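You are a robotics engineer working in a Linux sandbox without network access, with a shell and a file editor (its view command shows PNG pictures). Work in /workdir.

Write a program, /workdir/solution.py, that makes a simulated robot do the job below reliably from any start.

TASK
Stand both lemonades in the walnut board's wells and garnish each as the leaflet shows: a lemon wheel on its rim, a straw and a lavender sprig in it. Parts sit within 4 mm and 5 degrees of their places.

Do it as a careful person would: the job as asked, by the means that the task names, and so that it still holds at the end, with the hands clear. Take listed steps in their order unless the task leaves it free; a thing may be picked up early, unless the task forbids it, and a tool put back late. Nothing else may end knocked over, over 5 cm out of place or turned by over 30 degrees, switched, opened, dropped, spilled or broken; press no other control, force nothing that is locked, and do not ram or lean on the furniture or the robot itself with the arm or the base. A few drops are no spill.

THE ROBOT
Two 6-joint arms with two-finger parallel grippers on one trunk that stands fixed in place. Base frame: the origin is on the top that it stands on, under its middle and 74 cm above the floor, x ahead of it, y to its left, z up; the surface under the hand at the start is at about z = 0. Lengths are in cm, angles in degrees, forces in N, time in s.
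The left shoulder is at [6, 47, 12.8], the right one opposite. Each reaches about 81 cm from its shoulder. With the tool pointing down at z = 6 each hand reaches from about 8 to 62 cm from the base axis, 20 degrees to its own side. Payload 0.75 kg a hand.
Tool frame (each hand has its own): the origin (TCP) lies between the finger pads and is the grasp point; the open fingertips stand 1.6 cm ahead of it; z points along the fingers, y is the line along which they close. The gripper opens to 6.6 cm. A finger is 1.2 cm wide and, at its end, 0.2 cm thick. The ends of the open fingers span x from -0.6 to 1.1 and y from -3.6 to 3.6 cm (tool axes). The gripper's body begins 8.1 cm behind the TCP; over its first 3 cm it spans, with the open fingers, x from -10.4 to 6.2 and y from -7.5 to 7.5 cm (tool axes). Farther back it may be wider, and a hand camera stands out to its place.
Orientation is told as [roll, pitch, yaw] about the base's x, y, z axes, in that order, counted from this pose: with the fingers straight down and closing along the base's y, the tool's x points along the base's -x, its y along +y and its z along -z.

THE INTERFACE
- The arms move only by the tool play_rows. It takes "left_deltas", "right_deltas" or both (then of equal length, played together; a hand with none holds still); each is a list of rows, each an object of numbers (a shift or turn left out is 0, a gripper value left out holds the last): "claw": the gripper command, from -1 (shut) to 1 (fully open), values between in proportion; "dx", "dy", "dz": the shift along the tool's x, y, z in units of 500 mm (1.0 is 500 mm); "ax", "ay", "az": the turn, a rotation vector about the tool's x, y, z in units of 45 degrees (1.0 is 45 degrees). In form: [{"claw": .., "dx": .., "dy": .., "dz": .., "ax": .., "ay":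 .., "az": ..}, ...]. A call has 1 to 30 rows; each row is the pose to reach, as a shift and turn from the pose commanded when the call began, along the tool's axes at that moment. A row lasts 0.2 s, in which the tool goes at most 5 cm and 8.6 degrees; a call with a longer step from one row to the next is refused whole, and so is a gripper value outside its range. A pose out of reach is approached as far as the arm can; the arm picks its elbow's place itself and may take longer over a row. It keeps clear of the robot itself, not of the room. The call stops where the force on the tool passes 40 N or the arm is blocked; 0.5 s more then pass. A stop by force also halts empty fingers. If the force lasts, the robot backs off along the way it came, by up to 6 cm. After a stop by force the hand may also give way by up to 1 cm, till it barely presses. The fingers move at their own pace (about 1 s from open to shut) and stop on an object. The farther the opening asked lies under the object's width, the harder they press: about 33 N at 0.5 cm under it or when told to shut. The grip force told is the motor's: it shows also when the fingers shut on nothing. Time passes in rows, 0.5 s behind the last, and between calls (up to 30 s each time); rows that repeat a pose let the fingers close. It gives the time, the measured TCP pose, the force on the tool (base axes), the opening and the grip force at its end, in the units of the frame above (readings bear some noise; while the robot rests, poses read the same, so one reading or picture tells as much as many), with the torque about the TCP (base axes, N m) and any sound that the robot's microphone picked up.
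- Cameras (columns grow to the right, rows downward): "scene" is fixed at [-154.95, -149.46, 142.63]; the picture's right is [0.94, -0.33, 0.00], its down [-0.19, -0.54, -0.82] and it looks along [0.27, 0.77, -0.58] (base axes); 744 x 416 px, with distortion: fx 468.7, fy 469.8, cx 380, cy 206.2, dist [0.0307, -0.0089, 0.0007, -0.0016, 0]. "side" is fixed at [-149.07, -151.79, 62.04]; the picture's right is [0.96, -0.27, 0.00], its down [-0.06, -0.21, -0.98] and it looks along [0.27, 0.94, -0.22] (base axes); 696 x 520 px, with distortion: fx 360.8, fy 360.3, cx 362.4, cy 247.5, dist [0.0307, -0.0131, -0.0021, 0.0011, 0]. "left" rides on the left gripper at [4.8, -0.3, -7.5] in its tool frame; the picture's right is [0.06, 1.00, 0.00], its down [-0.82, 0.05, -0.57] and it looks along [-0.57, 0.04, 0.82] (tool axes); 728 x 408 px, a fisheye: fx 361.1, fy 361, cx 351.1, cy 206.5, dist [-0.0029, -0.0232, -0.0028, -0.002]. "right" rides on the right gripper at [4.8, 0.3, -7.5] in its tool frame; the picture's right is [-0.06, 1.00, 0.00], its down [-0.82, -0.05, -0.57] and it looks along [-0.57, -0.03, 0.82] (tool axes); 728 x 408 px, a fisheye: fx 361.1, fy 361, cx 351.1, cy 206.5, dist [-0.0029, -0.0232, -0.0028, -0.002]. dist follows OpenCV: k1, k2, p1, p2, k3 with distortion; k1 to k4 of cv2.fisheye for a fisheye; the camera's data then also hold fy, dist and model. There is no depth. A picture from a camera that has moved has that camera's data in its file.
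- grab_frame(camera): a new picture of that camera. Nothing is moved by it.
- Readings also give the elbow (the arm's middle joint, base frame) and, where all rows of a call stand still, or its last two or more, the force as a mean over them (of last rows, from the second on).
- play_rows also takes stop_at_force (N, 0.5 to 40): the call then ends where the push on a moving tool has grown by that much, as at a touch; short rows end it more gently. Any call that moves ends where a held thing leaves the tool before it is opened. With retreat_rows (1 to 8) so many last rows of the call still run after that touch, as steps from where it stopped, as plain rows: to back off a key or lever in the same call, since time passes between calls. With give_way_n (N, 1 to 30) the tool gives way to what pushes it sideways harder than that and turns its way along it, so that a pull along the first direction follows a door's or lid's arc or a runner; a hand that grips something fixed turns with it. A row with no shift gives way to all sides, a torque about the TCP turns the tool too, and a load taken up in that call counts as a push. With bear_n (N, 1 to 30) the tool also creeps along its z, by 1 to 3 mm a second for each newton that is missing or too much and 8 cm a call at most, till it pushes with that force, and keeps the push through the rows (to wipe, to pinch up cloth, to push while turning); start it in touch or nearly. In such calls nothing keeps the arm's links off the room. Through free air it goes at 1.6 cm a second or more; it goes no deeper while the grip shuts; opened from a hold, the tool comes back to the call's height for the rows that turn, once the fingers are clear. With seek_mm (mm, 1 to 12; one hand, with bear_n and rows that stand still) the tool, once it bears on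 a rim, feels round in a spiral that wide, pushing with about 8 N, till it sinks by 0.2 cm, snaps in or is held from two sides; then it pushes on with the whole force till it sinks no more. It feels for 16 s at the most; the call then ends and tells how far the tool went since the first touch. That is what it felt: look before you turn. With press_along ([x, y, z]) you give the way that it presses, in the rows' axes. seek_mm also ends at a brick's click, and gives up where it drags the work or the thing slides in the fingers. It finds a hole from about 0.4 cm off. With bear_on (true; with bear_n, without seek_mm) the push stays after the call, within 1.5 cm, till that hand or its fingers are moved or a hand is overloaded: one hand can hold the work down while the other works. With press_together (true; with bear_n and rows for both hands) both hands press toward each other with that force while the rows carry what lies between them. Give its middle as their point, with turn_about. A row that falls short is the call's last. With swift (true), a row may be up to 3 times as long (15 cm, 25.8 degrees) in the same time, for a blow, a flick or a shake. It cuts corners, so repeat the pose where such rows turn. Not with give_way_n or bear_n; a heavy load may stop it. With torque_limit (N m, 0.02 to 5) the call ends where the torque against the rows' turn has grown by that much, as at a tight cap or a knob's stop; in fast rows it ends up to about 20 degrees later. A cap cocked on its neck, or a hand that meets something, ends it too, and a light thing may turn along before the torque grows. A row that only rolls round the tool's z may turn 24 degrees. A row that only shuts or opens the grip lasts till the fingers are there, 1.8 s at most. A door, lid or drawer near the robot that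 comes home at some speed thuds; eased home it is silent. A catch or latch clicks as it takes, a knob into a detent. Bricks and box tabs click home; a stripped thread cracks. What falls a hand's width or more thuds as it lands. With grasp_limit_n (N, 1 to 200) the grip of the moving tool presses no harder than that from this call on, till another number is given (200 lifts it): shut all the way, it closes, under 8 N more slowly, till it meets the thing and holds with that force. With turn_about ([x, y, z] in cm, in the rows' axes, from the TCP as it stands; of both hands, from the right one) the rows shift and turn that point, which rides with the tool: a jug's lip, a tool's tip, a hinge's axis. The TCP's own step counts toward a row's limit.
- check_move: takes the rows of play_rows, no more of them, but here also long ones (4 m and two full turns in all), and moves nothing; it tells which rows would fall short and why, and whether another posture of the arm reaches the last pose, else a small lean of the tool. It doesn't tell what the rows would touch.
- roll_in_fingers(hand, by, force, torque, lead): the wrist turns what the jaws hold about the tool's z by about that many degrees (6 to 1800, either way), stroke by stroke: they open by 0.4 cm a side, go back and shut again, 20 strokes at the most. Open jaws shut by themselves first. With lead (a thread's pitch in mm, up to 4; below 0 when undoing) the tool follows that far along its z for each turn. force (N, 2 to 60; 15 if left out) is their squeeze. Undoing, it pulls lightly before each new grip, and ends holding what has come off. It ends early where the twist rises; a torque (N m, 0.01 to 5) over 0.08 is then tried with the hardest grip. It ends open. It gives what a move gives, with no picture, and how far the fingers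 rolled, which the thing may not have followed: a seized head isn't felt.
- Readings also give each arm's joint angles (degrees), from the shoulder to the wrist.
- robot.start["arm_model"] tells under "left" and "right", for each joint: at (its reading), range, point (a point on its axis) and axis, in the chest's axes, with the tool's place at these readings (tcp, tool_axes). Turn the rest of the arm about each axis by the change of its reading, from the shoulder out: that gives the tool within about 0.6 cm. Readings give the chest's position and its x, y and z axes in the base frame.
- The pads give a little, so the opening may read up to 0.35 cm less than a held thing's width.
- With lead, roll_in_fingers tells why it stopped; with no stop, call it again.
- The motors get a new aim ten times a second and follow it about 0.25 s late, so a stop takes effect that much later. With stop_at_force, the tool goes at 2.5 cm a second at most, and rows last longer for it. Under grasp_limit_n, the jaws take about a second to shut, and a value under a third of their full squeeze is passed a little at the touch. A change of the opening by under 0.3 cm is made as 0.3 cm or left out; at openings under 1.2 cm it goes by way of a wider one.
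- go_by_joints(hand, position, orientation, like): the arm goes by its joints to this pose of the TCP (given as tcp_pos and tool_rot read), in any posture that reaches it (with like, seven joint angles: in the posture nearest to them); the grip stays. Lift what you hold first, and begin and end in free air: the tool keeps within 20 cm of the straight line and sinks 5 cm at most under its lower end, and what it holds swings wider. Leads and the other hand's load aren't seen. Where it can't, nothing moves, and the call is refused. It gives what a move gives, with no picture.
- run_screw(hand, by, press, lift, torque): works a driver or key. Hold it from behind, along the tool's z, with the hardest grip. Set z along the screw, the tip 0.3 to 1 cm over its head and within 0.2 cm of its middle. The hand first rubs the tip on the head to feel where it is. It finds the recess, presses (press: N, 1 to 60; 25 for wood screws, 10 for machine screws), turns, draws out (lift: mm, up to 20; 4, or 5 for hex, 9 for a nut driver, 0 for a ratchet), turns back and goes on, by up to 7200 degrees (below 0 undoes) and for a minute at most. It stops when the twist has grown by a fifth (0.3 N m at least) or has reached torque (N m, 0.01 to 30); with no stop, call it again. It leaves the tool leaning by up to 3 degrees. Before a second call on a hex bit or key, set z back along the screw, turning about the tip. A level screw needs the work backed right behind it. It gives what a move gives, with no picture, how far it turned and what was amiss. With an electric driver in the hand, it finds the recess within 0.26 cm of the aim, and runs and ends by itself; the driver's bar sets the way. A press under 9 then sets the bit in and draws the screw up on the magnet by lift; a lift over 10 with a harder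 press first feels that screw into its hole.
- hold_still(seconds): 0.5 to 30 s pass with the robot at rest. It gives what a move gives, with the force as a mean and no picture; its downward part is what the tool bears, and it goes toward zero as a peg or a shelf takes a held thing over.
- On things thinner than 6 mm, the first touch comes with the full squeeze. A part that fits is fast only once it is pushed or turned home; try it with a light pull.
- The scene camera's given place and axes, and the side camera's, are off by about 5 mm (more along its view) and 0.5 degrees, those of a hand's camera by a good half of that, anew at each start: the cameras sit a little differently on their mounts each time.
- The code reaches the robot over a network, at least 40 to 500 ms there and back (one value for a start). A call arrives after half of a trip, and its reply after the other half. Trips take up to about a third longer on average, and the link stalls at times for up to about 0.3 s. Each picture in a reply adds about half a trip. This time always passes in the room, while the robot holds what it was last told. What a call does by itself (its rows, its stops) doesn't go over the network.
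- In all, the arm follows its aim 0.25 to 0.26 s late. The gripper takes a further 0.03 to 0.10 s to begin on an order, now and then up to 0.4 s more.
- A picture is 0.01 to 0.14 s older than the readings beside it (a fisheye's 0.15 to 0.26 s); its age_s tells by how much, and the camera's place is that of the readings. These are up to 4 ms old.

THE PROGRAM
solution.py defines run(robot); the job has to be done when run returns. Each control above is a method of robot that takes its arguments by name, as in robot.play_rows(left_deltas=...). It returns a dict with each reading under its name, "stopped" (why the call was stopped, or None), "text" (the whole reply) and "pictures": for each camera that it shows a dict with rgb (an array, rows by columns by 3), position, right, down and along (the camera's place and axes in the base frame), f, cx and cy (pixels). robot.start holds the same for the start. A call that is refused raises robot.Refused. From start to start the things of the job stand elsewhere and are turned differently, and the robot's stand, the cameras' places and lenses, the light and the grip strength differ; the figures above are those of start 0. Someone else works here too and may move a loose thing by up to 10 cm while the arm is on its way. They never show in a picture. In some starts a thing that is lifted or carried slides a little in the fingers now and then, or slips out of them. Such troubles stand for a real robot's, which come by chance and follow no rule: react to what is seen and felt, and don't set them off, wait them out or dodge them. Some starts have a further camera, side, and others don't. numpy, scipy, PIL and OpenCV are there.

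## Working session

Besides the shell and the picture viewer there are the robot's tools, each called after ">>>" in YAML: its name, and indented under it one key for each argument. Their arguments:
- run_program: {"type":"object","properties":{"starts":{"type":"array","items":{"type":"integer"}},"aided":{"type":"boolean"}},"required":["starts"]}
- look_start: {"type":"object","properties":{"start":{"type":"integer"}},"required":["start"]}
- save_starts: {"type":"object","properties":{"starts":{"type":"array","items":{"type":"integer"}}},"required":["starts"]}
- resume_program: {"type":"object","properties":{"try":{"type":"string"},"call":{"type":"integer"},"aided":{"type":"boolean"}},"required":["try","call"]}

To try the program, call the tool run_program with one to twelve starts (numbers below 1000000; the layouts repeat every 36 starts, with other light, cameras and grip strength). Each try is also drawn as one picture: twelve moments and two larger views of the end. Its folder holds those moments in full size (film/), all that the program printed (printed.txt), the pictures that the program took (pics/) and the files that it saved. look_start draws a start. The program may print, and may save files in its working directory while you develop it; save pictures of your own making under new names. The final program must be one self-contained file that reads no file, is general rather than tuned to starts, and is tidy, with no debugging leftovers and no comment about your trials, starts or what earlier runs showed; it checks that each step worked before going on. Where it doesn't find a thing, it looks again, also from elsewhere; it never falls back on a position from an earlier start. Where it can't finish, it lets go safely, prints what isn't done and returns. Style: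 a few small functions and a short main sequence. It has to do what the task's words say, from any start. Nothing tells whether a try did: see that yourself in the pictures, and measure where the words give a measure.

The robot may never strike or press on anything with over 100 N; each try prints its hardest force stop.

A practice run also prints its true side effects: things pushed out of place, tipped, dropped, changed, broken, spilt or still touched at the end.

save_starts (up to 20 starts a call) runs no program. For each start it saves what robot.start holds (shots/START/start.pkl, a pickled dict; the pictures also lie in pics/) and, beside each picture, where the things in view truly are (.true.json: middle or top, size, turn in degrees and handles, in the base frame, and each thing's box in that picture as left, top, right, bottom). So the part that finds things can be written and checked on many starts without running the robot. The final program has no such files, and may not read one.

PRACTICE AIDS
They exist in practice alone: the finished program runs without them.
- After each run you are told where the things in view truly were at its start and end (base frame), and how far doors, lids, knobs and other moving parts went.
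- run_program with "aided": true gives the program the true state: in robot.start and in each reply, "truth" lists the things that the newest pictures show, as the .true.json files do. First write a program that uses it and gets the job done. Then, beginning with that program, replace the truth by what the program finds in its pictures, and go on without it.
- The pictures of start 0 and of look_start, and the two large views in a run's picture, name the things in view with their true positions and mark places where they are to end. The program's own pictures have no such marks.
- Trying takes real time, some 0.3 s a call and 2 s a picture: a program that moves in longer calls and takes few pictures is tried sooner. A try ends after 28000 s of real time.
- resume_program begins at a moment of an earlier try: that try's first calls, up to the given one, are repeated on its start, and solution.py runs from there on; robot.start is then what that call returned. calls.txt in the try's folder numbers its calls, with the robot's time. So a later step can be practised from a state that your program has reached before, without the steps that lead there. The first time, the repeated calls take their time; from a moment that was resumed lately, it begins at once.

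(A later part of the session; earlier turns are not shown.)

```bash
cd /workdir; cat src/f_cell.py; cat src/e_plan.py
```

```text
# ---------------------------------------------------------------- the work place

LEFT_WELL, RIGHT_WELL = 0, 1
REGIONS = {"left": ((-14, -12), (46, 48)), "right": ((-14, -48), (48, 12))}  # where each hand's things may stand


def name_of(kind, well):
    return f"the {('left', 'right')[well]} {kind.NAME}"


class Cell:
    """Both arms and all that is known about the things on the table."""

    def __init__(self, robot):
        self.arms = {hand: Arm(robot, hand) for hand in SIDE}
        self.board, self.stock, self.stands = None, [], []
        self.placed, self.verdicts, self.setbacks = {}, {}, Counter()  # by kind and well

    def other(self, arm):
        return next(other for other in self.arms.values() if other is not arm)

    def screens(self, arm, *ignored):
        """What may stand in the line of sight of an arm's camera."""
        other, things = self.other(arm), [self.board, *self.stock, *self.placed.values()]
        balls = [other.balls(other.pose)] + [thing.balls() for thing in things if thing and thing not in ignored]
        return [MAST, *self.stands, *(as_obstacle(*each) for each in balls)]

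    def obstacles(self, arm, *ignored):
        return [ARM_BASES, TABLE, LEAFLET_ZONE, *self.screens(arm, *ignored)]

    def park(self, arm):
        """Take a hand up and to its own side."""
        side = SIDE[arm.hand]
        x, y, yaw, pitch = (27, 25, -40, arm.upright_pitch) if arm.held else (19, 38, -50, 10)
        goals = [np.array([x, y * side, z, yaw * side, pitch, 0.0]) for z in (33, 38)]
        if effort(arm.pose, goals[0]) > 2:
            travel(arm, goals, self.obstacles(arm))

    def rise(self, arm):
        """Take a hand straight up over all things, as far as that goes."""
        goals = [shifted(arm.pose, max(33 - arm.pose[2], 0) * (Z + share * arm.homeward)) for share in (0, 0.3, 0.6)]
        try:
            travel(arm, [goal for goal in goals if joint_room(arm, goal) > 0], self.obstacles(arm))
        except Trouble:
            self.park(arm)

    def sound(self, *kinds):
        """The parts of some kinds that are known to be in place, by kind and well."""
        return {key: self.placed[key] for key in product(kinds, (LEFT_WELL, RIGHT_WELL)) if self.verdicts.get(key)}

    def disturb(self, well, kinds=(Straw, Sprig)):
        """Work at a glass may have upset its garnish."""
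        for kind in kinds:
            self.verdicts.pop((kind, well), None)

    def forget(self, thing):
        self.stock = [other for other in self.stock if other is not thing]
        self.placed = {key: other for key, other in self.placed.items() if other is not thing}

    def note(self, thing):
        """Remember a thing that has left the fingers. Tells if that was at a place of its kind."""
        kind = type(thing)
        for well in (LEFT_WELL, RIGHT_WELL):
            if (kind, well) not in self.placed and (kind is Glass or (Glass, well) in self.placed):
                seat = self.seat(kind, well)
                off = thing.place(0 * Z) - seat.place(0 * Z)
                if np.hypot(*off[:2]) < 2.5:
                    self.placed[kind, well] = thing if off[2] < 0.5 else thing.moved(np.r_[-off[2] * Z, 0, 0, 0])
                    self.disturb(well)
                    return True
        self.stock.append(thing)
        return False

    def offset(self, well, parts):
        """A shift given as (outward, back, up) at a well."""
        return (np.array(parts) * [np.sign(Board.WELLS[well, 0]), -1, 1]) @ self.board.R.T

    def way_out(self, thing, well):
        """Shifts that lift a thing for a well clear of where it is. A stick that leans by the wheel is eased off it."""
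        axis = thing.R[:, 2]
        if (type(thing), well) not in self.placed:
            return [thing.LIFT * axis]
        outward, back = self.offset(well, [X, Y]) @ (thing.p - self.placed[Glass, well].p)
        aside = self.offset(well, (-0.6, 0.5 * np.sign(back), 0)) * (isinstance(thing, Stick) and outward > 1)
        return [aside + 2.5 * axis, aside + thing.STAGES[:, 2].max() * axis]

    def seat(self, kind, well):
        """A thing of a kind in its place. A stick is to suit both the well and the glass, which has some play in it."""
        middle = self.board.place(Board.WELLS[well])
        if kind is not Glass:
            middle += (self.placed[Glass, well].place(0 * Z) - middle) * (1 if kind is Wheel else 0.5)
        foot, R = np.r_[middle[:2], Board.FLOOR] + self.offset(well, kind.SEAT), self.board.R
        if kind is Sprig:
            straw = self.placed[Straw, well] if self.verdicts.get((Straw, well)) else self.seat(Straw, well)
            top, back = straw.place(Straw.LENGTH * Z), self.offset(well, Y)
            foot = foot - max(Sprig.SPAN - (top - foot) @ back, 0) * back
            reach = top - foot
            R = swing(Z, unit(reach - Sprig.TOUCH * unit(reach * [1, 1, 0]))) @ about(Z, bearing(reach) + 90)
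        return kind(foot + kind.GRIP * R[:, 2], R)


def first_sighting(cell, arm):
    """Look for the board from one high place after another."""
    side = SIDE[arm.hand]
    for pose in ([19, 26, 31, -88, -5, 0], [24, 22, 30, -80, -8, 0], [15, 24, 31, -95, -5, 0], [16, 34, 34, -85, 0, 0]):
        travel(arm, [np.array(pose, float) * [1, side, 1, side, 1, 1]], cell.obstacles(arm) + [UNSURVEYED])
        view = arm.look()
        sighting = sight_board(view, spot_board(view))
        if sighting:
            return view, sighting
    raise Trouble("the board is not to be seen")


def calibrate_arm(cell, arm, sightings, count=9):
    """Photograph the board from postures that differ as much as can be, and fit the arm's errors to that."""
    view, sighting = first_sighting(cell, arm)
    views = []
    for _ in range(2 * count):
        views.append(view)
        if sighting:
            sightings.append((arm, view.q, sighting[1]))
            fit_mount(arm, views)
            cell.board = calibrate(list(cell.arms.values()), sightings, cell.board or sighting[0])
        if sum(owner is arm for owner, _, _ in sightings) >= count:
            return views
        obstacles = cell.obstacles(arm) + [UNSURVEYED]
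        poses, _, seen = vantages(arm, cell.board.place(Board.MARKS), (36, 52), obstacles, cell.screens(arm))
        novelty = np.linalg.norm((arm.joints(poses)[:, None] - [v.q for v in views]) * [2, 1.5, 1, 1, 1, 0.4], axis=-1)
        travel_to_best(arm, poses, novelty.min(1) - 0.3 * effort(arm.pose, poses) + 100 * seen.sum(1), obstacles)
        view = arm.look()
        sighting = sight_board(view, [cell.board] + spot_board(view, 1))
    raise Trouble("the board was seen too seldom to calibrate the arm")


def get_ready(cell):
    """Calibrate both arms and find the things."""
    for arm in cell.arms.values():
        cell.park(arm)
    sightings, taken = [], []
    for arm in cell.arms.values():
        taken += [(arm, view) for view in calibrate_arm(cell, arm, sightings)]
        cell.park(arm)
    views = [arm.view_of(view.picture, view.q, view.gap) for arm, view in taken]
    for arm in cell.arms.values():
        survey(cell, arm, views)
        cell.park(arm)


def look_round(cell, arm, views):
    """Take a picture, from above all things, of that part of the arm's side which the views show least."""
    cells = grid(*REGIONS[arm.hand], 5)[1:-1, 1:-1].reshape(-1, 2)
    points = np.c_[cells, RANDOM.uniform(5, 20, len(cells))]
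    count = sum(view.shows(view.pixels(points)) * (np.linalg.norm(points - view.p, axis=1) < 50) for view in views)
    obstacles = cell.obstacles(arm) + [UNSURVEYED]
    poses, eyes, seen = vantages(arm, points, (25, 45), obstacles, [], 8000)
    fresh = np.min([np.linalg.norm(eyes - view.p, axis=1) for view in views] + [np.full(len(eyes), 15)], 0)
    travel_to_best(arm, poses, (seen / (1 + count) ** 2).sum(1) * fresh / (60 + effort(arm.pose, poses)), obstacles)
    return arm.look()


def find_stock(cell, kind, views):
    """The things of a kind that wait to be placed, as far as the views show them; and whether these are all."""
    known = [thing for thing in cell.placed.values() if type(thing) is kind]
    found = []
    for fit in spot(kind, views, *REGIONS[kind.HAND]):
        thing = fit.things[0]
        if quality(fit) > 0.3 and all(np.linalg.norm((thing.p - other.p)[:2]) > 3 for other in known + found):
            found.append(thing)
    return found[:2 - len(known)], len(known + found) >= 2


def survey(cell, arm, views=()):
    """Find the things on an arm's side, with as many new pictures as it takes."""
    views, kinds = list(views), [kind for kind in KINDS if kind.HAND == arm.hand]
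    for count in range(1, 11):
        views.append(look_round(cell, arm, views))
        if count >= 3:
            found, complete = zip(*(find_stock(cell, kind, views) for kind in kinds))
            if all(complete):
                break
    cell.stock = [thing for thing in cell.stock if thing.HAND != arm.hand] + sum(found, [])
    cell.stands += [thing.stand()[None] for thing in sum(found, [])]


def find_board(cell, arm):
    """Seek the board anew; what is in place on it goes along with it."""
    obstacles, old = cell.obstacles(arm) + [UNSURVEYED], cell.board
    poses, eyes, seen = vantages(arm, old.place(1.5 * Board.MARKS), (36, 52), obstacles, cell.screens(arm))
    travel_to_best(arm, poses, 30 * seen.sum(1) - angle_between(eyes - old.p, Z), obstacles)
    view = arm.look()
    fits = [measure([view], [guess], [STRAY, spread((2, 2, 0), (0, 0, 5))], (2, 1.2, 0.6, 0.3, 0.2))
            for guess in [old] + spot_board(view) if np.linalg.norm(guess.p - old.p) < 13]
    fit = max(fits, key=lambda fit: fit.hits.sum())
    new = Board(fit.things[0].p, about(Z, wrap(bearing(fit.things[0].R[:, 0]), bearing(old.R[:, 0]), 180)))
    moved = np.abs(new.place(Board.WELLS) - old.place(Board.WELLS)).max()
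    if fit.hits.sum() > 60 and quality(fit) > 0.35 and moved > 0.7:
        cell.board = new
        cell.placed = {key: thing.seen_from(old.p, old.R).carried(new.p, new.R) for key, thing in cell.placed.items()}


def search(cell, kind):
    """Look again for the board, and for the things on the side of some kind if none is in that hand."""
    arm = cell.arms[kind.HAND]
    seeker = cell.other(arm) if arm.held else arm
    cell.rise(seeker)
    find_board(cell, seeker)
    if not arm.held:
        survey(cell, arm)


# ---------------------------------------------------------------- planning
# An obstacle is a set of upright cylinders, one a row: [x, y, radius, bottom, top].

TABLE = np.array([[0, 0, 300, -50, 0.0]])
MAST = np.array([[0, 0, 5.2, 0, 12]] + [[2.8 - 0.35 * z, 0, 3.2, z, z + 4] for z in range(12, 70, 4)])
ARM_BASES = np.array([[x, y, radius, 0, top] for x, radius, top in ((6, 8, 17.0), (-7, 8, 9)) for y in (47, -47)])
LEAFLET_ZONE = np.array([[131 + 0.7 * z, 0, 100, 0, z + 3] for z in range(0, 25, 4)])
UNSURVEYED = np.array([[0, 0, 300, 0, 23.0]])
EFFORT = np.array([1, 1, 1, 0.15, 0.15, 0.15])  # weights of a pose's parts in the length of a way
RANDOM = np.random.default_rng(1)


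def as_obstacle(centres, radii):
    centres, radii = centres.reshape(-1, 3), np.broadcast_to(radii, centres.shape[:-1]).ravel()
    return np.c_[centres[:, :2], radii, centres[:, 2] - radii, centres[:, 2] + radii]


def distance_to(obstacle, points, far=8.0):
    """How far each point is from an obstacle, up to far; below 0 inside it."""
    flat, (ox, oy, radius, bottom, top) = points.reshape(-1, 3), obstacle.T
    low, high = np.min([ox - radius, oy - radius, bottom], 1) - far, np.max([ox + radius, oy + radius, top], 1) + far
    near = np.flatnonzero(np.all([(flat[:, i] > low[i]) & (flat[:, i] < high[i]) for i in range(3)], 0))
    x, y, z = flat[near].T.astype(np.float32, order="C")
    least, distances = np.full(len(near), far, np.float32), np.full(len(flat), far, np.float32)
    for ox, oy, radius, bottom, top in obstacle.tolist():
        side, over = np.sqrt((x - ox) ** 2 + (y - oy) ** 2) - radius, np.maximum(bottom - z, z - top)
        corner = np.sqrt(np.maximum(side, 0) ** 2 + np.maximum(over, 0) ** 2)
        least = np.minimum(least, corner + np.minimum(np.maximum(side, over), 0))
    distances[near] = least
    return distances.reshape(points.shape[:-1])


def clearance(arm, poses, obstacles, opened=0):
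    """How far the arm stays from each obstacle (last axis) at some poses."""
    centres, radii = arm.balls(poses, opened)
    return np.stack([np.min(distance_to(obstacle, centres) - radii, -1) for obstacle in obstacles], -1)


def joint_room(arm, poses):
    """Degrees to the nearest joint limit, or to having the wrist right over the shoulder."""
    q = arm.joints(poses)
    lean = q[..., 1] + (q[..., 2] + KINK) / 2
    return np.minimum(np.minimum(q - JOINT_LOW, JOINT_HIGH - q).min(-1), 3 * (lean - 12))


def effort(a, b):
    return np.linalg.norm((a - b) * EFFORT, axis=-1)


def routes(arm, goal, obstacles):
    """Corners of clear ways to the goal, ever more roundabout. A load leans no more on the way than at its ends."""
    start = arm.pose
    ends = clearance(arm, np.array([start, goal]), obstacles)
    room = min(0, *joint_room(arm, np.array([start, goal]))) - 1.5

    def cost(paths, shyness=0.15):
        run = np.pad(np.cumsum(effort(paths[:, 1:], paths[:, :-1]), 1), ((0, 0), (1, 0)))[..., None]
        needed, wished = (np.minimum(ends[0] + k * run, ends[1] + k * (run[:, -1:] - run)) for k in (0.15, shyness))
        clear = clearance(arm, paths, obstacles)
        strain = np.maximum(room - joint_room(arm, paths), 0).max(1)
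        strain += np.abs(np.diff(arm.joints(paths), axis=1)).max((1, 2)) > 90
        tight = np.maximum(np.minimum(wished, 3) - clear, 0).max(2)
        safe = (strain == 0) & np.all(clear > np.minimum(needed - 0.25, 1.2), (1, 2))
        return run[:, -1, 0] + 30 * tight.max(1) ** 2 + 60 * np.mean(tight, 1) + 20 * strain + 100 * ~safe, safe

    price, safe = cost(polyline([start, goal], 1, 3)[None])
    if safe[0] and price[0] < effort(start, goal) + 3:
        yield [goal]
    stray = np.array([6, 6, 5, 25, 10, 8]) * ([1, 1, 1, 1, 0, 0] if arm.held else 1)
    for boldness, shyness in ((1, 0.15), (1.5, 0.4), (2, 0.8)):
        lifted = np.linspace(start, goal, 3) + np.multiply.outer([0, 4, 8, 13, 18], [0, 0, 1, 0, 0, 0])[:, None]
        elite = np.vstack([lifted, np.linspace(start, goal, 5)[None, 1:4]])
        for scale in np.geomspace(boldness, 0.12, 9):
            noise = RANDOM.normal(size=(100, 3, 6)) * (RANDOM.random((100, 3, 1)) < 0.6)
            vias = np.vstack([elite, elite[RANDOM.integers(len(elite), size=100)] + noise * stray * scale])
            corners = np.concatenate([np.tile(start, (len(vias), 1, 1)), vias, np.tile(goal, (len(vias), 1, 1))], 1)
            paths = np.linspace(corners[:, :-1], corners[:, 1:], 8, endpoint=False, axis=2).reshape(len(vias), -1, 6)
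            elite = vias[np.argsort(cost(np.concatenate([paths, corners[:, -1:]], 1), shyness)[0])[:10]]
        for vias in elite:
            if cost(polyline([start, *vias, goal], 0.8, 3)[None])[1][0]:
                yield [*vias, goal]
                break


def travel(arm, goals, obstacles):
    """Go to the first of some goals to which there is a clear way, and tell which it was.

    A goal is a pose, or a pose followed by others that the arm must be able to go on to from there.
    """
    for i, (goal, *beyond) in enumerate(map(np.atleast_2d, goals)):
        for corners in routes(arm, goal, obstacles):
            if arm.can_follow(corners + beyond):
                arm.move(*corners, step=arm.held.PACE if arm.held else 3.0)
                return i
    raise Trouble(f"the {arm.hand} arm has no clear way to where it is needed")


def travel_to_best(arm, poses, scores, obstacles):
    best = np.argsort(-scores)[[rank for rank in (0, 1, 2, 4, 8, 16, 32, 64, 128) if rank < len(scores)]]
    return best[travel(arm, poses[best], obstacles)]


def run_up(arm, near, goal, obstacles):
    """A clear pose about a near one, from which all joints have to slide to the goal, so that none sticks short."""
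    poses = near + np.array([[0, 0, up, yaw, 0, 0] for up in (0, 1) for yaw in (-6, -3, 0, 3, 6)])
    sliding = np.min(np.abs(arm.joints(poses) - arm.joints(goal)) / FRICTION, 1)
    tight = np.maximum(1.5 - clearance(arm, poses, obstacles), 0).sum(1) + (joint_room(arm, poses) < 0)
    return poses[np.argmax(sliding - 10 * tight)]


def vantages(arm, points, distance, obstacles, screens, count=20000):
    """The present pose and random ones, if clear, from which the hand's camera looks toward some points.

    Gives the poses, the camera's places, and which of the points each one shows.
    """
    eye = View(arm.picture, (np.zeros(3), np.eye(3)), arm.true_mount(), arm.gap)
    pitch, sway = (arm.upright_pitch, [175, 12, 12]) if arm.held else (15, [175, 50, 60])
    angles = RANDOM.uniform(-1, 1, (count, 3)) * sway + [-65 * SIDE[arm.hand], pitch, 0]
    rays = eye.rays(RANDOM.uniform([0.25, 0.1], [0.75, 0.8], (count, 2)) * eye.size)
    target = eye.p + rays * RANDOM.uniform(*distance, (count, 1))
    offsets = np.einsum("nij,nj->ni", axes_of(np.pad(angles, ((0, 0), (3, 0)))), target)
    poses = np.vstack([arm.pose, np.c_[points.mean(0) - offsets, angles]])
    poses = poses[joint_room(arm, poses) > 2]
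    poses = poses[clearance(arm, poses, obstacles).min(-1) > 2.5]
    pixels = eye.pixels((points - poses[:, None, :3]) @ axes_of(poses))
    seen = eye.holds(pixels, 14) & eye.shows(pixels)
    keep = np.argsort(-seen.sum(1), kind="stable")[:900]
    poses, seen = poses[keep], seen[keep]
    eyes = poses[:, :3] + axes_of(poses) @ eye.p
    sights = np.linspace(eyes[:, None], points + 4 * unit(eyes[:, None] - points), 16)
    for screen in screens:
        seen &= distance_to(screen, sights, 0.1).min(0) > 0
    if not seen.any():
        raise Trouble(f"the {arm.hand} hand has nowhere to look from")
    return poses, eyes, seen
```

```bash
cd /workdir; cat src/c_things.py; cat src/d_arm.py
```

```text
# ---------------------------------------------------------------- things
# An outline is a list of curves: points, tangents, outward normals, and a function that tells how much a
# spot looks like that edge (1 and more: enough). It gets at(map, pixels outward) and the pixels to a cm.

def rise(at, name, offset=0.0):
    """How much a map grows outward."""
    return at(name, offset + 0.8) - at(name, offset - 0.8)


def trough(at, name, half):
    """How much lower a map is in a stripe of some half width than on both sides of it."""
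    return np.minimum(rise(at, name, half), -rise(at, name, -half))


def prism(eye, rim, normals, up, low, high, count=5):
    """The outline of a prism as an eye sees it."""
    facing, parts = dot(eye - rim, normals) > 0, []
    for height, out in ((low, -up), (high, up)):
        edge = facing != (dot(eye - height * up, out) > 0)
        parts.append((rim[edge] + height * up, np.cross(up, normals[edge]), np.where(facing[:, None], out, normals)[edge]))
    for i in np.flatnonzero(facing != np.roll(facing, 1)):
        parts.append(line(rim[i] + low * up, rim[i] + high * up, normals[i], count))
    return joined(parts)


def line(a, b, outward, count):
    return np.linspace(a, b, count + 2)[1:-1], np.tile(b - a, (count, 1)), np.tile(outward, (count, 1))


def joined(parts):
    return tuple(map(np.concatenate, zip(*parts)))


def column(low, high, radius, step):
    """Balls [x, y, z, radius] along the z axis."""
    heights = np.linspace(low + radius, high - radius, int(np.ceil((high - low - 2 * radius) / step)) + 1)
    return np.c_[np.outer(heights, Z), np.full(len(heights), radius)]


class Thing:
    """A thing at a pose. Its p is the point by which it is gripped, GRIP above the origin of its shape.

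    To find it: its HUE shows over the heights CORE, with RADIUS; at the start p is REST high, it is turned
    like one of TURNS and known to within SPREAD. A picture of it should show its MARKS. BALLS fill it.
    To take it: the HAND, opened WIDE, leans by one of PITCHES and TILTS, comes from one of SPINS, at their HARMS,
    shuts toward GAP with FORCE, lifts it by LIFT and carries it at PACE; it is then known to within HELD, but may
    slide down by SLIDES. To set it: SEAT is the place of its origin (outward, back, up) from the middle of a glass's
    foot; the hand comes from one of SIDES, at their COSTS, halts at STAGES off that place and lets go DROP above it;
    it is then known to within LOOSE, and has to be within LEEWAY.
    """
    GRIP, FUZZ, TURNS, HELD, LOOSE = 0.0, 0.025, [np.eye(3)], spread(0.6, 3), spread(0.6, 3)
    WIDE, FORCE, PACE, TILTS, SLIDES, HARMS, COSTS = 3.0, 200, 2.0, [0], [0], 0, 0
    SPINS = SIDES = np.arange(0, 360, 6)

    def __init__(self, p, R):
        self.p, self.R = p, R

    def place(self, points):
        return self.p + (points - self.GRIP * Z) @ self.R.T

    def local(self, points):
        return (points - self.p) @ self.R + self.GRIP * Z

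    def moved(self, change):
        return type(self)(self.p + change[:3], turn(change[3:]) @ self.R)

    def slid(self, up):
        return type(self)(self.p + up * self.R[:, 2], self.R)

    def carried(self, p, R):
        return type(self)(p + R @ self.p, R @ self.R)

    def seen_from(self, p, R):
        return type(self)(R.T @ (self.p - p), R.T @ self.R)

    def balls(self):
        return self.place(self.BALLS[:, :3]), self.BALLS[:, 3]

    def marks(self):
        return self.MARKS

    def stand(self):
        """What it stands in at the start, as [x, y, radius, bottom, top]."""
        return np.r_[self.p[:2], 0, 0, 0]

    def slumped(self, glass):
        """Other poses in which it may come to rest at a glass."""
        return []


class Fingers(Thing):
    """The open fingers, in tool axes."""

    def outline(self, eye):
        edges = zip(FINGER_EDGES, FINGER_EDGES[1:], (X, -Y, -Y), (14, 6, 16))
        curve = map(finger_points, joined(line(*edge) for edge in edges), (OPEN, 0, 0))
        return [(*curve, lambda at, cm: 18 * rise(at, "blue") * (at("blue", -4) < 0.35))]


class Board(Thing):
    """The board, with its x toward the left well."""
    HALF, CORNER, TOP, FLOOR, WELLS, WELL_RADIUS = np.array([12.5, 6.0]), 2.58, 1.7, 0.8, np.outer([6, -6], X), 2.73
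    BALLS = np.array([[x, y, -1.3, 3.0] for x in np.linspace(-9.8, 9.8, 6) for y in (-3.3, 0, 3.3)])
    MARKS = np.array([[x, y, 1.7] for x in (-12, 0, 12) for y in (-5.5, 5.5)])

    def rim(self, count):
        points = ring(count)[:, :2] * self.HALF
        points /= np.abs(points / self.HALF).max(1, keepdims=True)
        core = np.clip(points, self.CORNER - self.HALF, self.HALF - self.CORNER)
        normals = np.c_[unit(points - core), np.zeros(count)]
        return np.c_[core, np.zeros(count)] + self.CORNER * normals, normals

    def outline(self, eye):
        def edge(at, cm):
            wood = np.maximum(at("warm", -2.5), at("warm", -4.5)) - at("warm", 3) > 0.1
            return 22 * rise(at, "blue") * wood * (at("blue", 3) > 0.25)

        def well_edge(at, cm):
            return 11 * rise(at, "light") * (at("red", 2.5) > 0.1) * (at("red", -4) > 0.1) * (at("yellow", -4) > 0)

        curves = [(*prism(eye, *self.rim(140), Z, 0, self.TOP, 1), edge)]
        for well in self.WELLS:
            far = ring(40)[dot(ring(40), unit(well - eye)) > 0.15]
            curves.append((well + self.TOP * Z + self.WELL_RADIUS * far, np.cross(Z, far), far, well_edge))
        return curves


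class Glass(Thing):
    NAME, HUE, CORE, RADIUS, REST = "glass", "drink", (6, 11), 2.0, 11.5
    GRIP, HEIGHT, LEVEL, RIM = 11.5, 15.0, 11.15, 2.8
    BALLS, SPREAD = column(0, 15, 2.9, 2), spread((1, 1, 0.3), 0.2)
    MARKS = np.vstack([np.outer([0.5, 7], Z), 2.8 * ring(4) + 15 * Z])
    HAND, WIDE, PITCHES, GAP, LIFT, PACE, SLIDES = "left", OPEN, (30, 22, 38, 46), 4.9, 4.5, 1.0, (0, 1.3, 2.6)
    SEAT, STAGES, DROP, LEEWAY = (0, 0, 0), np.outer([4.6, 1.2, 0.35], Z), -0.1, (0.6, 0.6, 0.5)

    def outline(self, eye):
        def rim(at, cm):
            outer, inner = (side * rise(at, "light", side * np.maximum(0.8, 0.09 * cm)) for side in (1, -1))
            return 9 * np.minimum(np.abs(outer), np.abs(inner)) * (outer * inner > 0)

        def wall(at, cm):
            beyond = np.max([np.hypot(6 * rise(at, "light", d), 16 * rise(at, "yellow", d)) for d in (2.5, 4)], 0)
            step = 16 * np.maximum(rise(at, "yellow"), 0) + 6 * np.abs(rise(at, "light"))
            return step * (at("yellow", 2.5) > -0.05) - 0.7 * beyond

        points, along, outward = prism(eye, 2.6 * ring(36), ring(36), Z, 0, self.LEVEL, 14)
        points[:, :2] *= np.interp(points[:, 2:], [0, 10.5, self.LEVEL], [2.47, 2.7, 2.5]) / 2.6
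        top = self.HEIGHT * Z + self.RIM * ring(60)
        return [(top, np.cross(Z, ring(60)), ring(60), rim), (points, along, outward, wall)]


class Wheel(Thing):
    """A lemon wheel about its middle, with y across its faces and the slit downward.

    It is soft, so it is carried lightly and held FIRM only to push it onto the rim.
    """
    NAME, HUE, CORE, RADIUS, REST = "lemon wheel", "lemon", (0.6, 2.2), 0.8, 4.9
    GRIP, TURNS, TILTS = 1.7, about(Z, np.array([-60, 0, 60])), (0, -8, 8, -15, 15)
    HELD, LOOSE = spread(0.6, 0.8), spread(0.6, (0.8, 0.8, 4))
    SPINS = SIDES = np.array([0, 180])
    BALLS = np.array([[2 * np.cos(a), 0, 2 * np.sin(a), 0.5] for a in np.radians(np.arange(0, 360, 20))])
    SPREAD, MARKS = spread((1, 1, 0.3), (0.5, 0.5, 20)), np.array([[2.4, 0, 0], [-2.4, 0, 0], [0, 0, -2], [0, 0, 0]])
    HAND, PITCHES, FORCE, FIRM, GAP, LIFT = "right", (35, 28, 42, 20, 50, 10, 58, 0), 2, 5, 0, 4.5
    SEAT, STAGES, DROP, LEEWAY = (2.8, 0, 14.6), np.outer([5, 3.3, 0.5], Z), -0.05, (0.45, 0.36, 0.5)

    def stand(self):
        return np.r_[(self.p + 3.3 * self.R[:, 0] * np.sign(self.R[0, 0]))[:2], 4.8, 0, 3.6]

    def outline(self, eye):
        def edge(at, cm):
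            return -7 * rise(at, "yellow") * (at("yellow", -2) > 0.4) * (at("red", -2) < 0.35)

        normals = ring(60)[:, [0, 2, 1]]
        curve = prism(eye, 2.5 * normals, normals, Y, -0.35, 0.35)
        curves = [(*(part[(np.abs(curve[0][:, 0]) > 0.6) | (curve[0][:, 2] > 0)] for part in curve), edge)]
        if abs(unit(eye)[1]) > 0.5:
            face = 0.35 * np.sign(eye[1]) * Y
            slit = joined(line(face + [0.2 * s, 0, -1.9], face + [0.2 * s, 0, 0.2], -s * X, 7) for s in (1, -1))
            curves.append((*slit, edge))
        return curves


class Stick(Thing):
    """A thing that stays on its foot only if it is let go just so. Its risk weighs how far foot and top are off.

    In the fingers it is WATCHED at two heights; by how much more it drifts at one of them shows only beyond some BLUR.
    """
    PITCHES = 55, 48, 62, 40
    STAGES = np.array([(-5.4, 0, 4), (-5.4, 0, 0.6), (-5.4, 0, 15.5), (0, -0.5, 15.5), (0, -0.5, 1.7)])

    def sunk(self):
        """How much of its length is hidden in the drink, or in what it stands in."""
        foot = self.place(0 * Z)[2]
        return np.clip(((12.2 if foot > 1.4 else 7) - foot) / self.R[2, 2], 0, 12)

    def marks(self):
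        return self.MARKS[self.MARKS[:, 2] >= self.sunk()]

    def slumped(self, glass):
        foot = self.place(0 * Z)
        axes = unit(glass.place(2.3 * ring(12) + glass.HEIGHT * Z) - foot)
        return [type(self)(foot + self.GRIP * axis, swing(self.R[:, 2], axis) @ self.R) for axis in axes]


class Straw(Stick):
    NAME, HUE, CORE, RADIUS, REST = "straw", "copper", (7, 19.5), 0.3, 18.9
    GRIP, LENGTH, WATCHED, BLUR = 18.3, 20.0, (19, 14.8), np.inf
    BALLS, SPREAD, MARKS = column(0, 20, 0.45, 1), spread((1, 1, 0.3), 0.7), np.outer([0, 4, 8, 11, 14, 17], Z)
    HAND, GAP, LIFT = "right", 0.35, 6.5
    SEAT, DROP, LEEWAY = (-0.62, 0.64, 1.2), 0.45, (0.38, 0.38, 1.5)

    @staticmethod
    def risk(foot, top):
        return max(*np.abs(top) / (0.1, 0.1, 0.14), np.hypot(*(top - foot)[:2]) / 0.14)

    def bare(self):
        return BareStraw(self.p, self.R)

    def stand(self):
        return np.r_[self.p[:2], 4, 0, 5]

    def outline(self, eye):
        def edge(at, cm):
            return -8 * rise(at, "warm") * (at("red", -np.maximum(1.5, 0.15 * cm)) > 0.22)

        return [(*prism(eye, 0.4 * ring(16), ring(16), Z, self.sunk(), self.LENGTH, 40), edge)]


class Sprig(Stick):
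    """Its stem is too thin to stand on, so its head is leant on the straw's top.

    Their axes are TOUCH apart there, and at least SPAN at the foot. The head slides off unless foot, head and
    straw are in line. The fingers point along that line, to catch it if it does.
    The head bears a squeeze along its x or y, but not between the two.
    """
    NAME, HUE, CORE, RADIUS, REST = "lavender sprig", "bloom", (20.3, 21.9), 0.4, 20.5
    GRIP, LENGTH, WATCHED, BLUR = 21.6, 23.0, (21.2, 18.1), 0.033
    TOUCH, SPAN, FUZZ = 1.06, 1.7, 0.08
    TURNS, SIDES = about(Z, np.arange(0, 360, 60)) @ about(Y, 23) @ about(Z, -19), np.arange(216, 325, 6)
    HARMS, COSTS = (wrap(Thing.SPINS, 0, 90) / 6) ** 2, ((SIDES - 270) / 15) ** 2
    BALLS, SPREAD = np.vstack([column(0, 17.7, 0.3, 1), column(17.7, 23, 0.6, 1)]), spread((1, 1, 0.3), (3, 3, 25))
    MARKS = np.outer([0, 2, 7, 11, 15, 17, 19], Z)
    HAND, GAP, LIFT = "left", 0.75, 9.5
    SEAT, DROP, LEEWAY = (-0.68, -1.1, 1.2), 0.2, (0.55, 0.55, 1.5)

    @staticmethod
    def risk(foot, top):
        return max(*np.abs(top) / (0.1, 0.08, 0.12), abs(foot[1]) / 0.12, abs(1.5 * top[0] - foot[0]) / 0.08)

    def bare(self):
        return BareStem(self.p, self.R)

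    def stand(self):
        return np.r_[self.place(4.9 * Z)[:2], 2.8, 0, 7]

    def outline(self, eye):
        def head(at, cm):
            inside = np.mean([at("yellow", d * cm) for d in (-0.4, -0.2, 0, 0.2, 0.4)], 0)
            return 9 * (np.minimum(at("yellow", -0.75 * cm), at("yellow", 0.75 * cm)) - inside) * (inside < -0.08)

        def stem(at, cm):
            core = np.mean([at("leaf", d * cm) for d in (-0.24, -0.12, -0.06, 0, 0, 0.06, 0.12, 0.24)], 0)
            return 5 * core * (1 - np.minimum(at("leaf", -1.2 * cm), at("leaf", 1.2 * cm))) * (
                1 + np.clip(trough(at, "light", np.maximum(0.8, 0.12 * cm)), 0, 0.3))

        def end(at, cm):
            return 7 * (at("yellow", 0.25 * cm) - at("yellow", -0.25 * cm)) * (at("yellow", -0.25 * cm) < -0.1)

        side = unit(np.cross(Z, eye))
        ends = joined(line(z * Z - 0.3 * side, z * Z + 0.3 * side, s * Z, 3) for z, s in ((17.6, -1), (22.7, 1)))
        bloom, stalk = line(17.8 * Z, 22.6 * Z, side, 20), line(self.sunk() * Z, 17.6 * Z, side, 44)
        return [(*bloom, head), (*stalk, stem), (*ends, end)]


class BareStraw(Straw):
    """A straw that shows from end to end."""

    def sunk(self):
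        return 0


class BareStem(Sprig):
    """A sprig's stem that shows from end to end, with the board behind its foot."""
    FUZZ = 0.01

    def sunk(self):
        return 0

    def outline(self, eye):
        def stem(at, cm):
            half = np.maximum(0.8, 0.1 * cm)
            dark, green = np.maximum([trough(at, "light", half), trough(at, "red", half + 0.5)], 0)
            return 10 * dark * (at("red") < 0) + 40 * green

        def foot(at, cm):
            inside, outside = ([at("red", side * d) for d in (3, 5, 8)] for side in (-1, 1))
            return 20 * rise(at, "red") * (np.min(outside, 0) > np.max(inside, 0) + 0.05)

        side = unit(np.cross(Z, eye))
        return [(*line(0.2 * Z, 17.5 * Z, side, 100), stem), (*line(-0.07 * (Z + side), -0.07 * (Z - side), -Z, 3), foot)]


KINDS = Glass, Wheel, Straw, Sprig


def varied(views, point, count):
    """Some of the views, near to a point and from directions that differ."""
    sights = np.array([view.p - point for view in views]).reshape(-1, 3)
    apart, chosen = np.ones(len(views)), []
    for _ in range(min(count, len(views))):
        chosen.append(np.argmax(apart / np.linalg.norm(sights, axis=1)))
        apart = np.minimum(apart, np.linalg.norm(unit(sights) - unit(sights[chosen[-1]]), axis=1))
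    return [views[i] for i in chosen]


def spot(kind, views, low, high):
    """Things of a kind that stand between two corners, the surest first: where the views agree on their hue."""
    cells = grid(low, high, 0.4)
    heights = kind.REST - kind.GRIP + np.linspace(*kind.CORE, 5)
    points = np.dstack([cells, np.zeros(cells.shape[:2])])[:, :, None] + np.outer(heights, Z)
    votes = count = 0
    for view in views:
        pixels = view.pixels(points)
        shown = view.shows(pixels)
        votes, count = votes + np.mean(view.at(kind.HUE, pixels) * shown, -1), count + shown.mean(-1)
    score = gaussian_filter(np.maximum(votes / (count + 0.8) - 0.3, 0), kind.RADIUS / 0.8) - 0.02
    fits = []
    for cell in peaks(score, cells, 6, 4):
        p = np.r_[cell, kind.REST]
        near = varied([view for view in views if view.shows(view.pixels(p[None]))[0]], p, 6)
        if len(near) > 1:
            spreads = [STRAY] * len(near) + [kind.SPREAD]
            tries = [measure(near, [kind(p, R)], spreads, (1.5, 0.8, 0.4)) for R in kind.TURNS]
            fits.append(measure(near, max(tries, key=lambda fit: fit.hits.sum()).things, spreads))
    return sorted(fits, key=quality, reverse=True)


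def spot_board(view, count=3):
    """Likely poses of the board: a walnut patch of its shape on bright ground."""
    cells = grid((-10, -45), (50, 45), 0.5)
    pixels = view.pixels(np.dstack([cells, np.full(cells.shape[:2], 1.2)]))
    wood, shown = view.at("walnut", pixels), view.shows(pixels)
    bright = (view.at("blue", pixels) > 0.4) * (view.at("red", pixels) < 0.1)
    scores, turns = [], about(Z, np.arange(0, 180, 6))
    for R in turns:
        local = np.abs(grid((-17, -17), (17.1, 17.1), 0.5) @ R[:2, :2])
        inner, outer = (np.all(local < Board.HALF + margin, -1) * 1.0 for margin in (0, 3))
        scores.append(sum(cv2.filter2D(image * shown, -1, kernel, borderType=cv2.BORDER_CONSTANT) for image, kernel in
                          ((wood - 0.3 - 0.5 * bright, inner), (0.3 * bright - wood, outer - inner))))
    places = np.dstack([cells, np.argmax(scores, 0)])
    return [Board(np.r_[x, y, 0], turns[int(i)]) for x, y, i in peaks(np.max(scores, 0), places, count, 5)]


# ---------------------------------------------------------------- arms

# The hand as balls [x, y, z, radius] in tool axes; the fingers' y is counted from the pad.
FINGER_BALLS = np.array([[0.3, 0.1, 1.1, 0.55], [0.3, 0.4, 0.1, 0.75], [0.2, 0.9, -1.2, 1.0], [0.8, 1.4, -2.7, 1.2],
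                         [-0.9, 1.4, -2.7, 1.2], [1.0, 1.6, -4.6, 1.4], [-1.5, 1.6, -4.6, 1.4], [0.6, 2.0, -6.8, 1.8],
                         [-1.5, 2.0, -6.8, 1.8]])
BODY_BALLS = np.array([[-0.4, y, -10.6, 3.0] for y in (-5.2, -1.8, 1.8, 5.2)] + [
    [5.0, 0, -8.3, 1.6], [-8.0, 0, -10.6, 3.0], [-4.5, 0, -11.5, 2.6], [0, 0, -14.5, 4.0], [0, 0, -20, 3.6]])
# Prior spreads of an arm's calibration: six joint offsets, a shift, and a turn of the camera.
CALIBRATION_SPREAD = np.array([1.5, 1.2, 1.2, 3.5, 1.8, 3.5, 0.35, 0.35, 0.25, 0.2, 0.2, 0.2])


class Arm:
    """One arm: where it truly is, what its camera sees, and how to move it against its joints' friction."""

    def __init__(self, robot, hand):
        self.robot, self.hand = robot, hand
        self.calibration, self.slack = np.zeros(12), np.zeros(6)
        self.held = None  # in tool axes, turned about its z to suit the fingers
        self.spin = np.eye(3)  # turns it back to its own axes
        self.origin = None  # the poses after and before lifting it
        self.read(robot.start)
        p, R = forward(hand, self.q)[:2]
        self.picture = robot.start["pictures"][hand]
        axes = Rotation.from_matrix(np.array([self.picture[name] for name in ("right", "down", "along")], float).T)
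        self.given_mount = self.mount = R.T @ (self.picture["position"] - p), R.T @ axes.as_matrix()

    def call(self, control, **arguments):
        try:
            return getattr(self.robot, control)(**arguments)
        except self.robot.Refused as refusal:
            raise Trouble(f"the {self.hand} arm refuses: {refusal}") from refusal

    def read(self, reply):
        R = Rotation.from_euler("xyz", reply[self.hand + "_tool_rot"], degrees=True).as_matrix() @ DOWN
        self.q = inverse(self.hand, np.array(reply[self.hand + "_tcp_pos"], float), R)
        self.gap, self.squeeze, self.reply = reply[self.hand + "_finger_gap"], reply[self.hand + "_gripper_force"], reply

    def true_tool(self, q, calibration=None):
        calibration = self.calibration if calibration is None else calibration
        p, R = forward(self.hand, q + calibration[:6])[:2]
        return p + calibration[6:9], R

    def true_mount(self, calibration=None):
        D = turn((self.calibration if calibration is None else calibration)[9:])
        return 1.6 * Z + D @ (self.mount[0] - 1.6 * Z), D @ self.mount[1]

    @property
    def tool(self):
        return self.true_tool(self.q)

    @property
    def pose(self):
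        return pose_of(self.hand, *self.tool)

    @property
    def homeward(self):
        return unit((shoulder(self.hand) - self.tool[0]) * [1, 1, 0])

    @property
    def upright_pitch(self):
        """The pitch at which the held thing is upright."""
        return np.degrees(np.arctan2(-self.held.R[0, 2], -self.held.R[2, 2]))

    def joints(self, poses):
        """The readings at which the tool truly has these poses."""
        return inverse(self.hand, poses[..., :3] - self.calibration[6:9], axes_of(poses)) - self.calibration[:6]

    def view_of(self, picture, q, gap):
        view = View(picture, self.true_tool(q), self.true_mount(), gap)
        view.q = q
        return view

    def look(self):
        self.read(self.call("hold_still", seconds=0.5))
        self.check_hold()
        return self.view_of(self.call("grab_frame", camera=self.hand)["pictures"][self.hand], self.q, self.gap)

    def check_hold(self):
        if self.held and (self.gap < 0.15 or self.squeeze < 0.8):
            thing, self.held = self.held.carried(*self.tool), None
            raise Slipped(self, thing)

    def balls(self, poses, opened=0):
        """Centres and radii of balls that fill the arm, the hand and its load (or the hand opened so wide) at some poses."""
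        load, sizes = self.held.balls() if self.held and not opened else (np.zeros((0, 3)), [])
        local = np.vstack([finger_points(FINGER_BALLS[:, :3], opened or self.gap), BODY_BALLS[:, :3], load])
        hand = poses[..., None, :3] + local @ np.swapaxes(axes_of(poses), -1, -2)
        elbow, wrist = forward(self.hand, self.joints(poses))[2:]
        links = [shoulder(self.hand) + t * (elbow - shoulder(self.hand)) for t in (0.8, 1)]
        links += [elbow + t * (wrist - elbow) for t in (0.2, 0.4, 0.6, 0.8)]
        radii = np.r_[np.tile(FINGER_BALLS[:, 3], 2), BODY_BALLS[:, 3], sizes, [3.2] * 6]
        return np.concatenate([hand, np.stack(links, -2)], -2), radii

    def rows(self, poses):
        """The rows through some poses. Each joint is led by its sag and its friction's dead band, and eased at the end."""
        slack, last, aims = self.slack, self.q, [self.q + FRICTION * self.slack]
        for q in self.joints(poses):
            slack, last = np.clip(slack + (q - last) / 0.05, -1, 1), q
            aims.append(q + FRICTION * slack)
        aims = np.array(aims + [aims[-1], last])
        elbow, wrist = forward(self.hand, aims)[2:]
        aims[:, 1] -= 0.02 * np.linalg.norm((wrist - shoulder(self.hand))[:, :2], axis=1)
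        aims[:, 2] -= 0.017 * np.linalg.norm((wrist - elbow)[:, :2], axis=1)
        p, R = forward(self.hand, aims)[:2]
        rows = np.c_[(p[1:] - p[0]) @ R[0] / 50, turned_by(R[0].T @ R[1:]) / 45]
        return {self.hand + "_deltas": [dict(zip(("dx", "dy", "dz", "ax", "ay", "az"), row)) for row in rows.tolist()]}

    def can_follow(self, corners):
        """Whether the robot keeps clear of itself on a way."""
        poses = polyline([self.pose, *corners], 1, 2)
        poses = poses[np.unique(np.linspace(1, len(poses) - 1, 28).astype(int))]
        return "meet the robot" not in self.call("check_move", **self.rows(poses))["text"]

    def play(self, poses):
        self.read(self.call("play_rows", **self.rows(poses)))
        self.slack = np.clip(0.4 * (self.joints(poses[-1]) - self.q) / FRICTION, -1, 1)
        self.check_hold()
        if self.reply["stopped"]:
            raise Trouble(f"the {self.hand} arm was stopped: {self.reply['stopped']}")
        if np.linalg.norm(self.tool[0] - poses[-1, :3]) > (0.5 if "out of reach" in self.reply["text"] else 1.8):
            raise Trouble(f"the {self.hand} arm falls short of its aim")

    def move(self, *corners, step=2.5):
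        """Go straight from corner to corner."""
        poses = polyline([self.pose, *corners], step, 2 * step)[1:]
        for part in np.array_split(poses, int(np.ceil(len(poses) / 27))):
            self.play(part)

    def settle(self, goal, within=0.1, tries=6, step=1.0):
        """Move to a pose and correct till the readings agree with it."""
        for _ in range(tries):
            self.move(goal, step=step)
            p, R = self.tool
            miss = turned_by(R @ axes_of(goal).T)
            if np.all(np.abs(p - goal[:3]) < within) and np.hypot(*miss[:2]) < 0.5 and abs(miss[2]) < 0.8:
                return

    def grip(self, *gaps, force=None):
        """Bring the fingers to one opening after another."""
        limit = {"grasp_limit_n": force} if force else {}
        rows = [{"claw": float(np.clip(2 * gap / OPEN - 1, -1, 1))} for gap in gaps for _ in range(4)]
        self.read(self.call("play_rows", **{self.hand + "_deltas": rows}, **limit))


def polyline(corners, step, turn_step):
    """Poses along straight lines between corners, evenly spaced."""
    poses = [corners[0]]
    for a, b in zip(corners, corners[1:]):
        n = max(np.linalg.norm((b - a)[:3]) / step, turning(a, b) / turn_step, 1)
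        poses += list(np.linspace(a, b, int(np.ceil(n)) + 1)[1:])
    return np.array(poses)


def turning(a, b):
    """An upper bound on the angle through which the tool turns from pose a to pose b."""
    yaw, pitch, tilt = np.moveaxis(np.abs(b - a)[..., 3:], -1, 0)
    lean = np.sin(np.radians(np.maximum(np.abs(a[..., 4]), np.abs(b[..., 4]))))
    return np.sqrt(yaw ** 2 + pitch ** 2 + tilt ** 2 + 2 * yaw * tilt * lean)


def fit_mount(arm, views):
    """Find where the camera sits on the hand, from the open fingers' edges in the mean of some pictures."""
    picture = dict(views[0].picture, rgb=np.mean([view.picture["rgb"] for view in views], 0))
    view = View(picture, (np.zeros(3), np.eye(3)), arm.given_mount, OPEN)
    view.free[:] = 1
    fit = measure([view], [Fingers(np.zeros(3), np.eye(3))], [spread(0.25, 0.3), FIXED], (0.6, 0.3, 0.15, 0.07, 0.04))
    if fit.hits.sum() > 0.6 * fit.shown.sum():
        arm.mount = fit.views[0].p, fit.views[0].R


def sight_board(view, guesses):
    """Measure a view's camera against the board; None if the board is near none of the guesses.

    Gives the guess, and a function that tells how badly a camera pose and a board go with the picture.
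    """
    fits = [measure([view], [guess], [spread(2, 3), FIXED], (2, 1.2, 0.6, 0.3, 0.2)) for guess in guesses]
    fit = max(fits, key=lambda fit: fit.hits.sum() ** 2 / (fit.shown.sum() + 1), default=None)
    if not fit or fit.hits.sum() < max(70, 0.6 * fit.shown.sum()):
        return None
    seen, guess = fit.views[0], fit.things[0]
    eye, axes, lever = seen.p, seen.R, seen.tool[0] - seen.p
    whiten = np.linalg.inv(np.linalg.cholesky(fit.covariance[:6, :6] + np.diag(spread(0.1, 0.2) ** 2)))

    def misfit(p, R, board):
        D = guess.R @ board.R.T @ R @ axes.T
        return whiten @ np.r_[guess.place(board.local(p)) - eye + D @ lever - lever, turned_by(D)]

    return guess, misfit


def calibrate(arms, sightings, board):
    """Fit both arms' calibrations and the board's pose to all sightings (arm, readings, misfit) of the board."""
    def board_at(x):
        return board.moved(np.r_[x[:2], 0, 0, 0, x[2]])

    def misfits(x):
        rows = [x[3:] / np.tile(CALIBRATION_SPREAD, len(arms))]
        for arm, q, misfit in sightings:
            calibration = x[3:].reshape(-1, 12)[arms.index(arm)]
            (p, R), (eye, axes) = arm.true_tool(q, calibration), arm.true_mount(calibration)
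            row = misfit(p + R @ eye, R @ axes, board_at(x))
            rows.append(row / (1 + row @ row / 40) ** 0.25)
        return np.concatenate(rows)

    x = least_squares(misfits, np.concatenate([np.zeros(3)] + [arm.calibration for arm in arms]), max_nfev=12).x
    for arm, calibration in zip(arms, x[3:].reshape(-1, 12)):
        arm.calibration = calibration
    return board_at(x)
```

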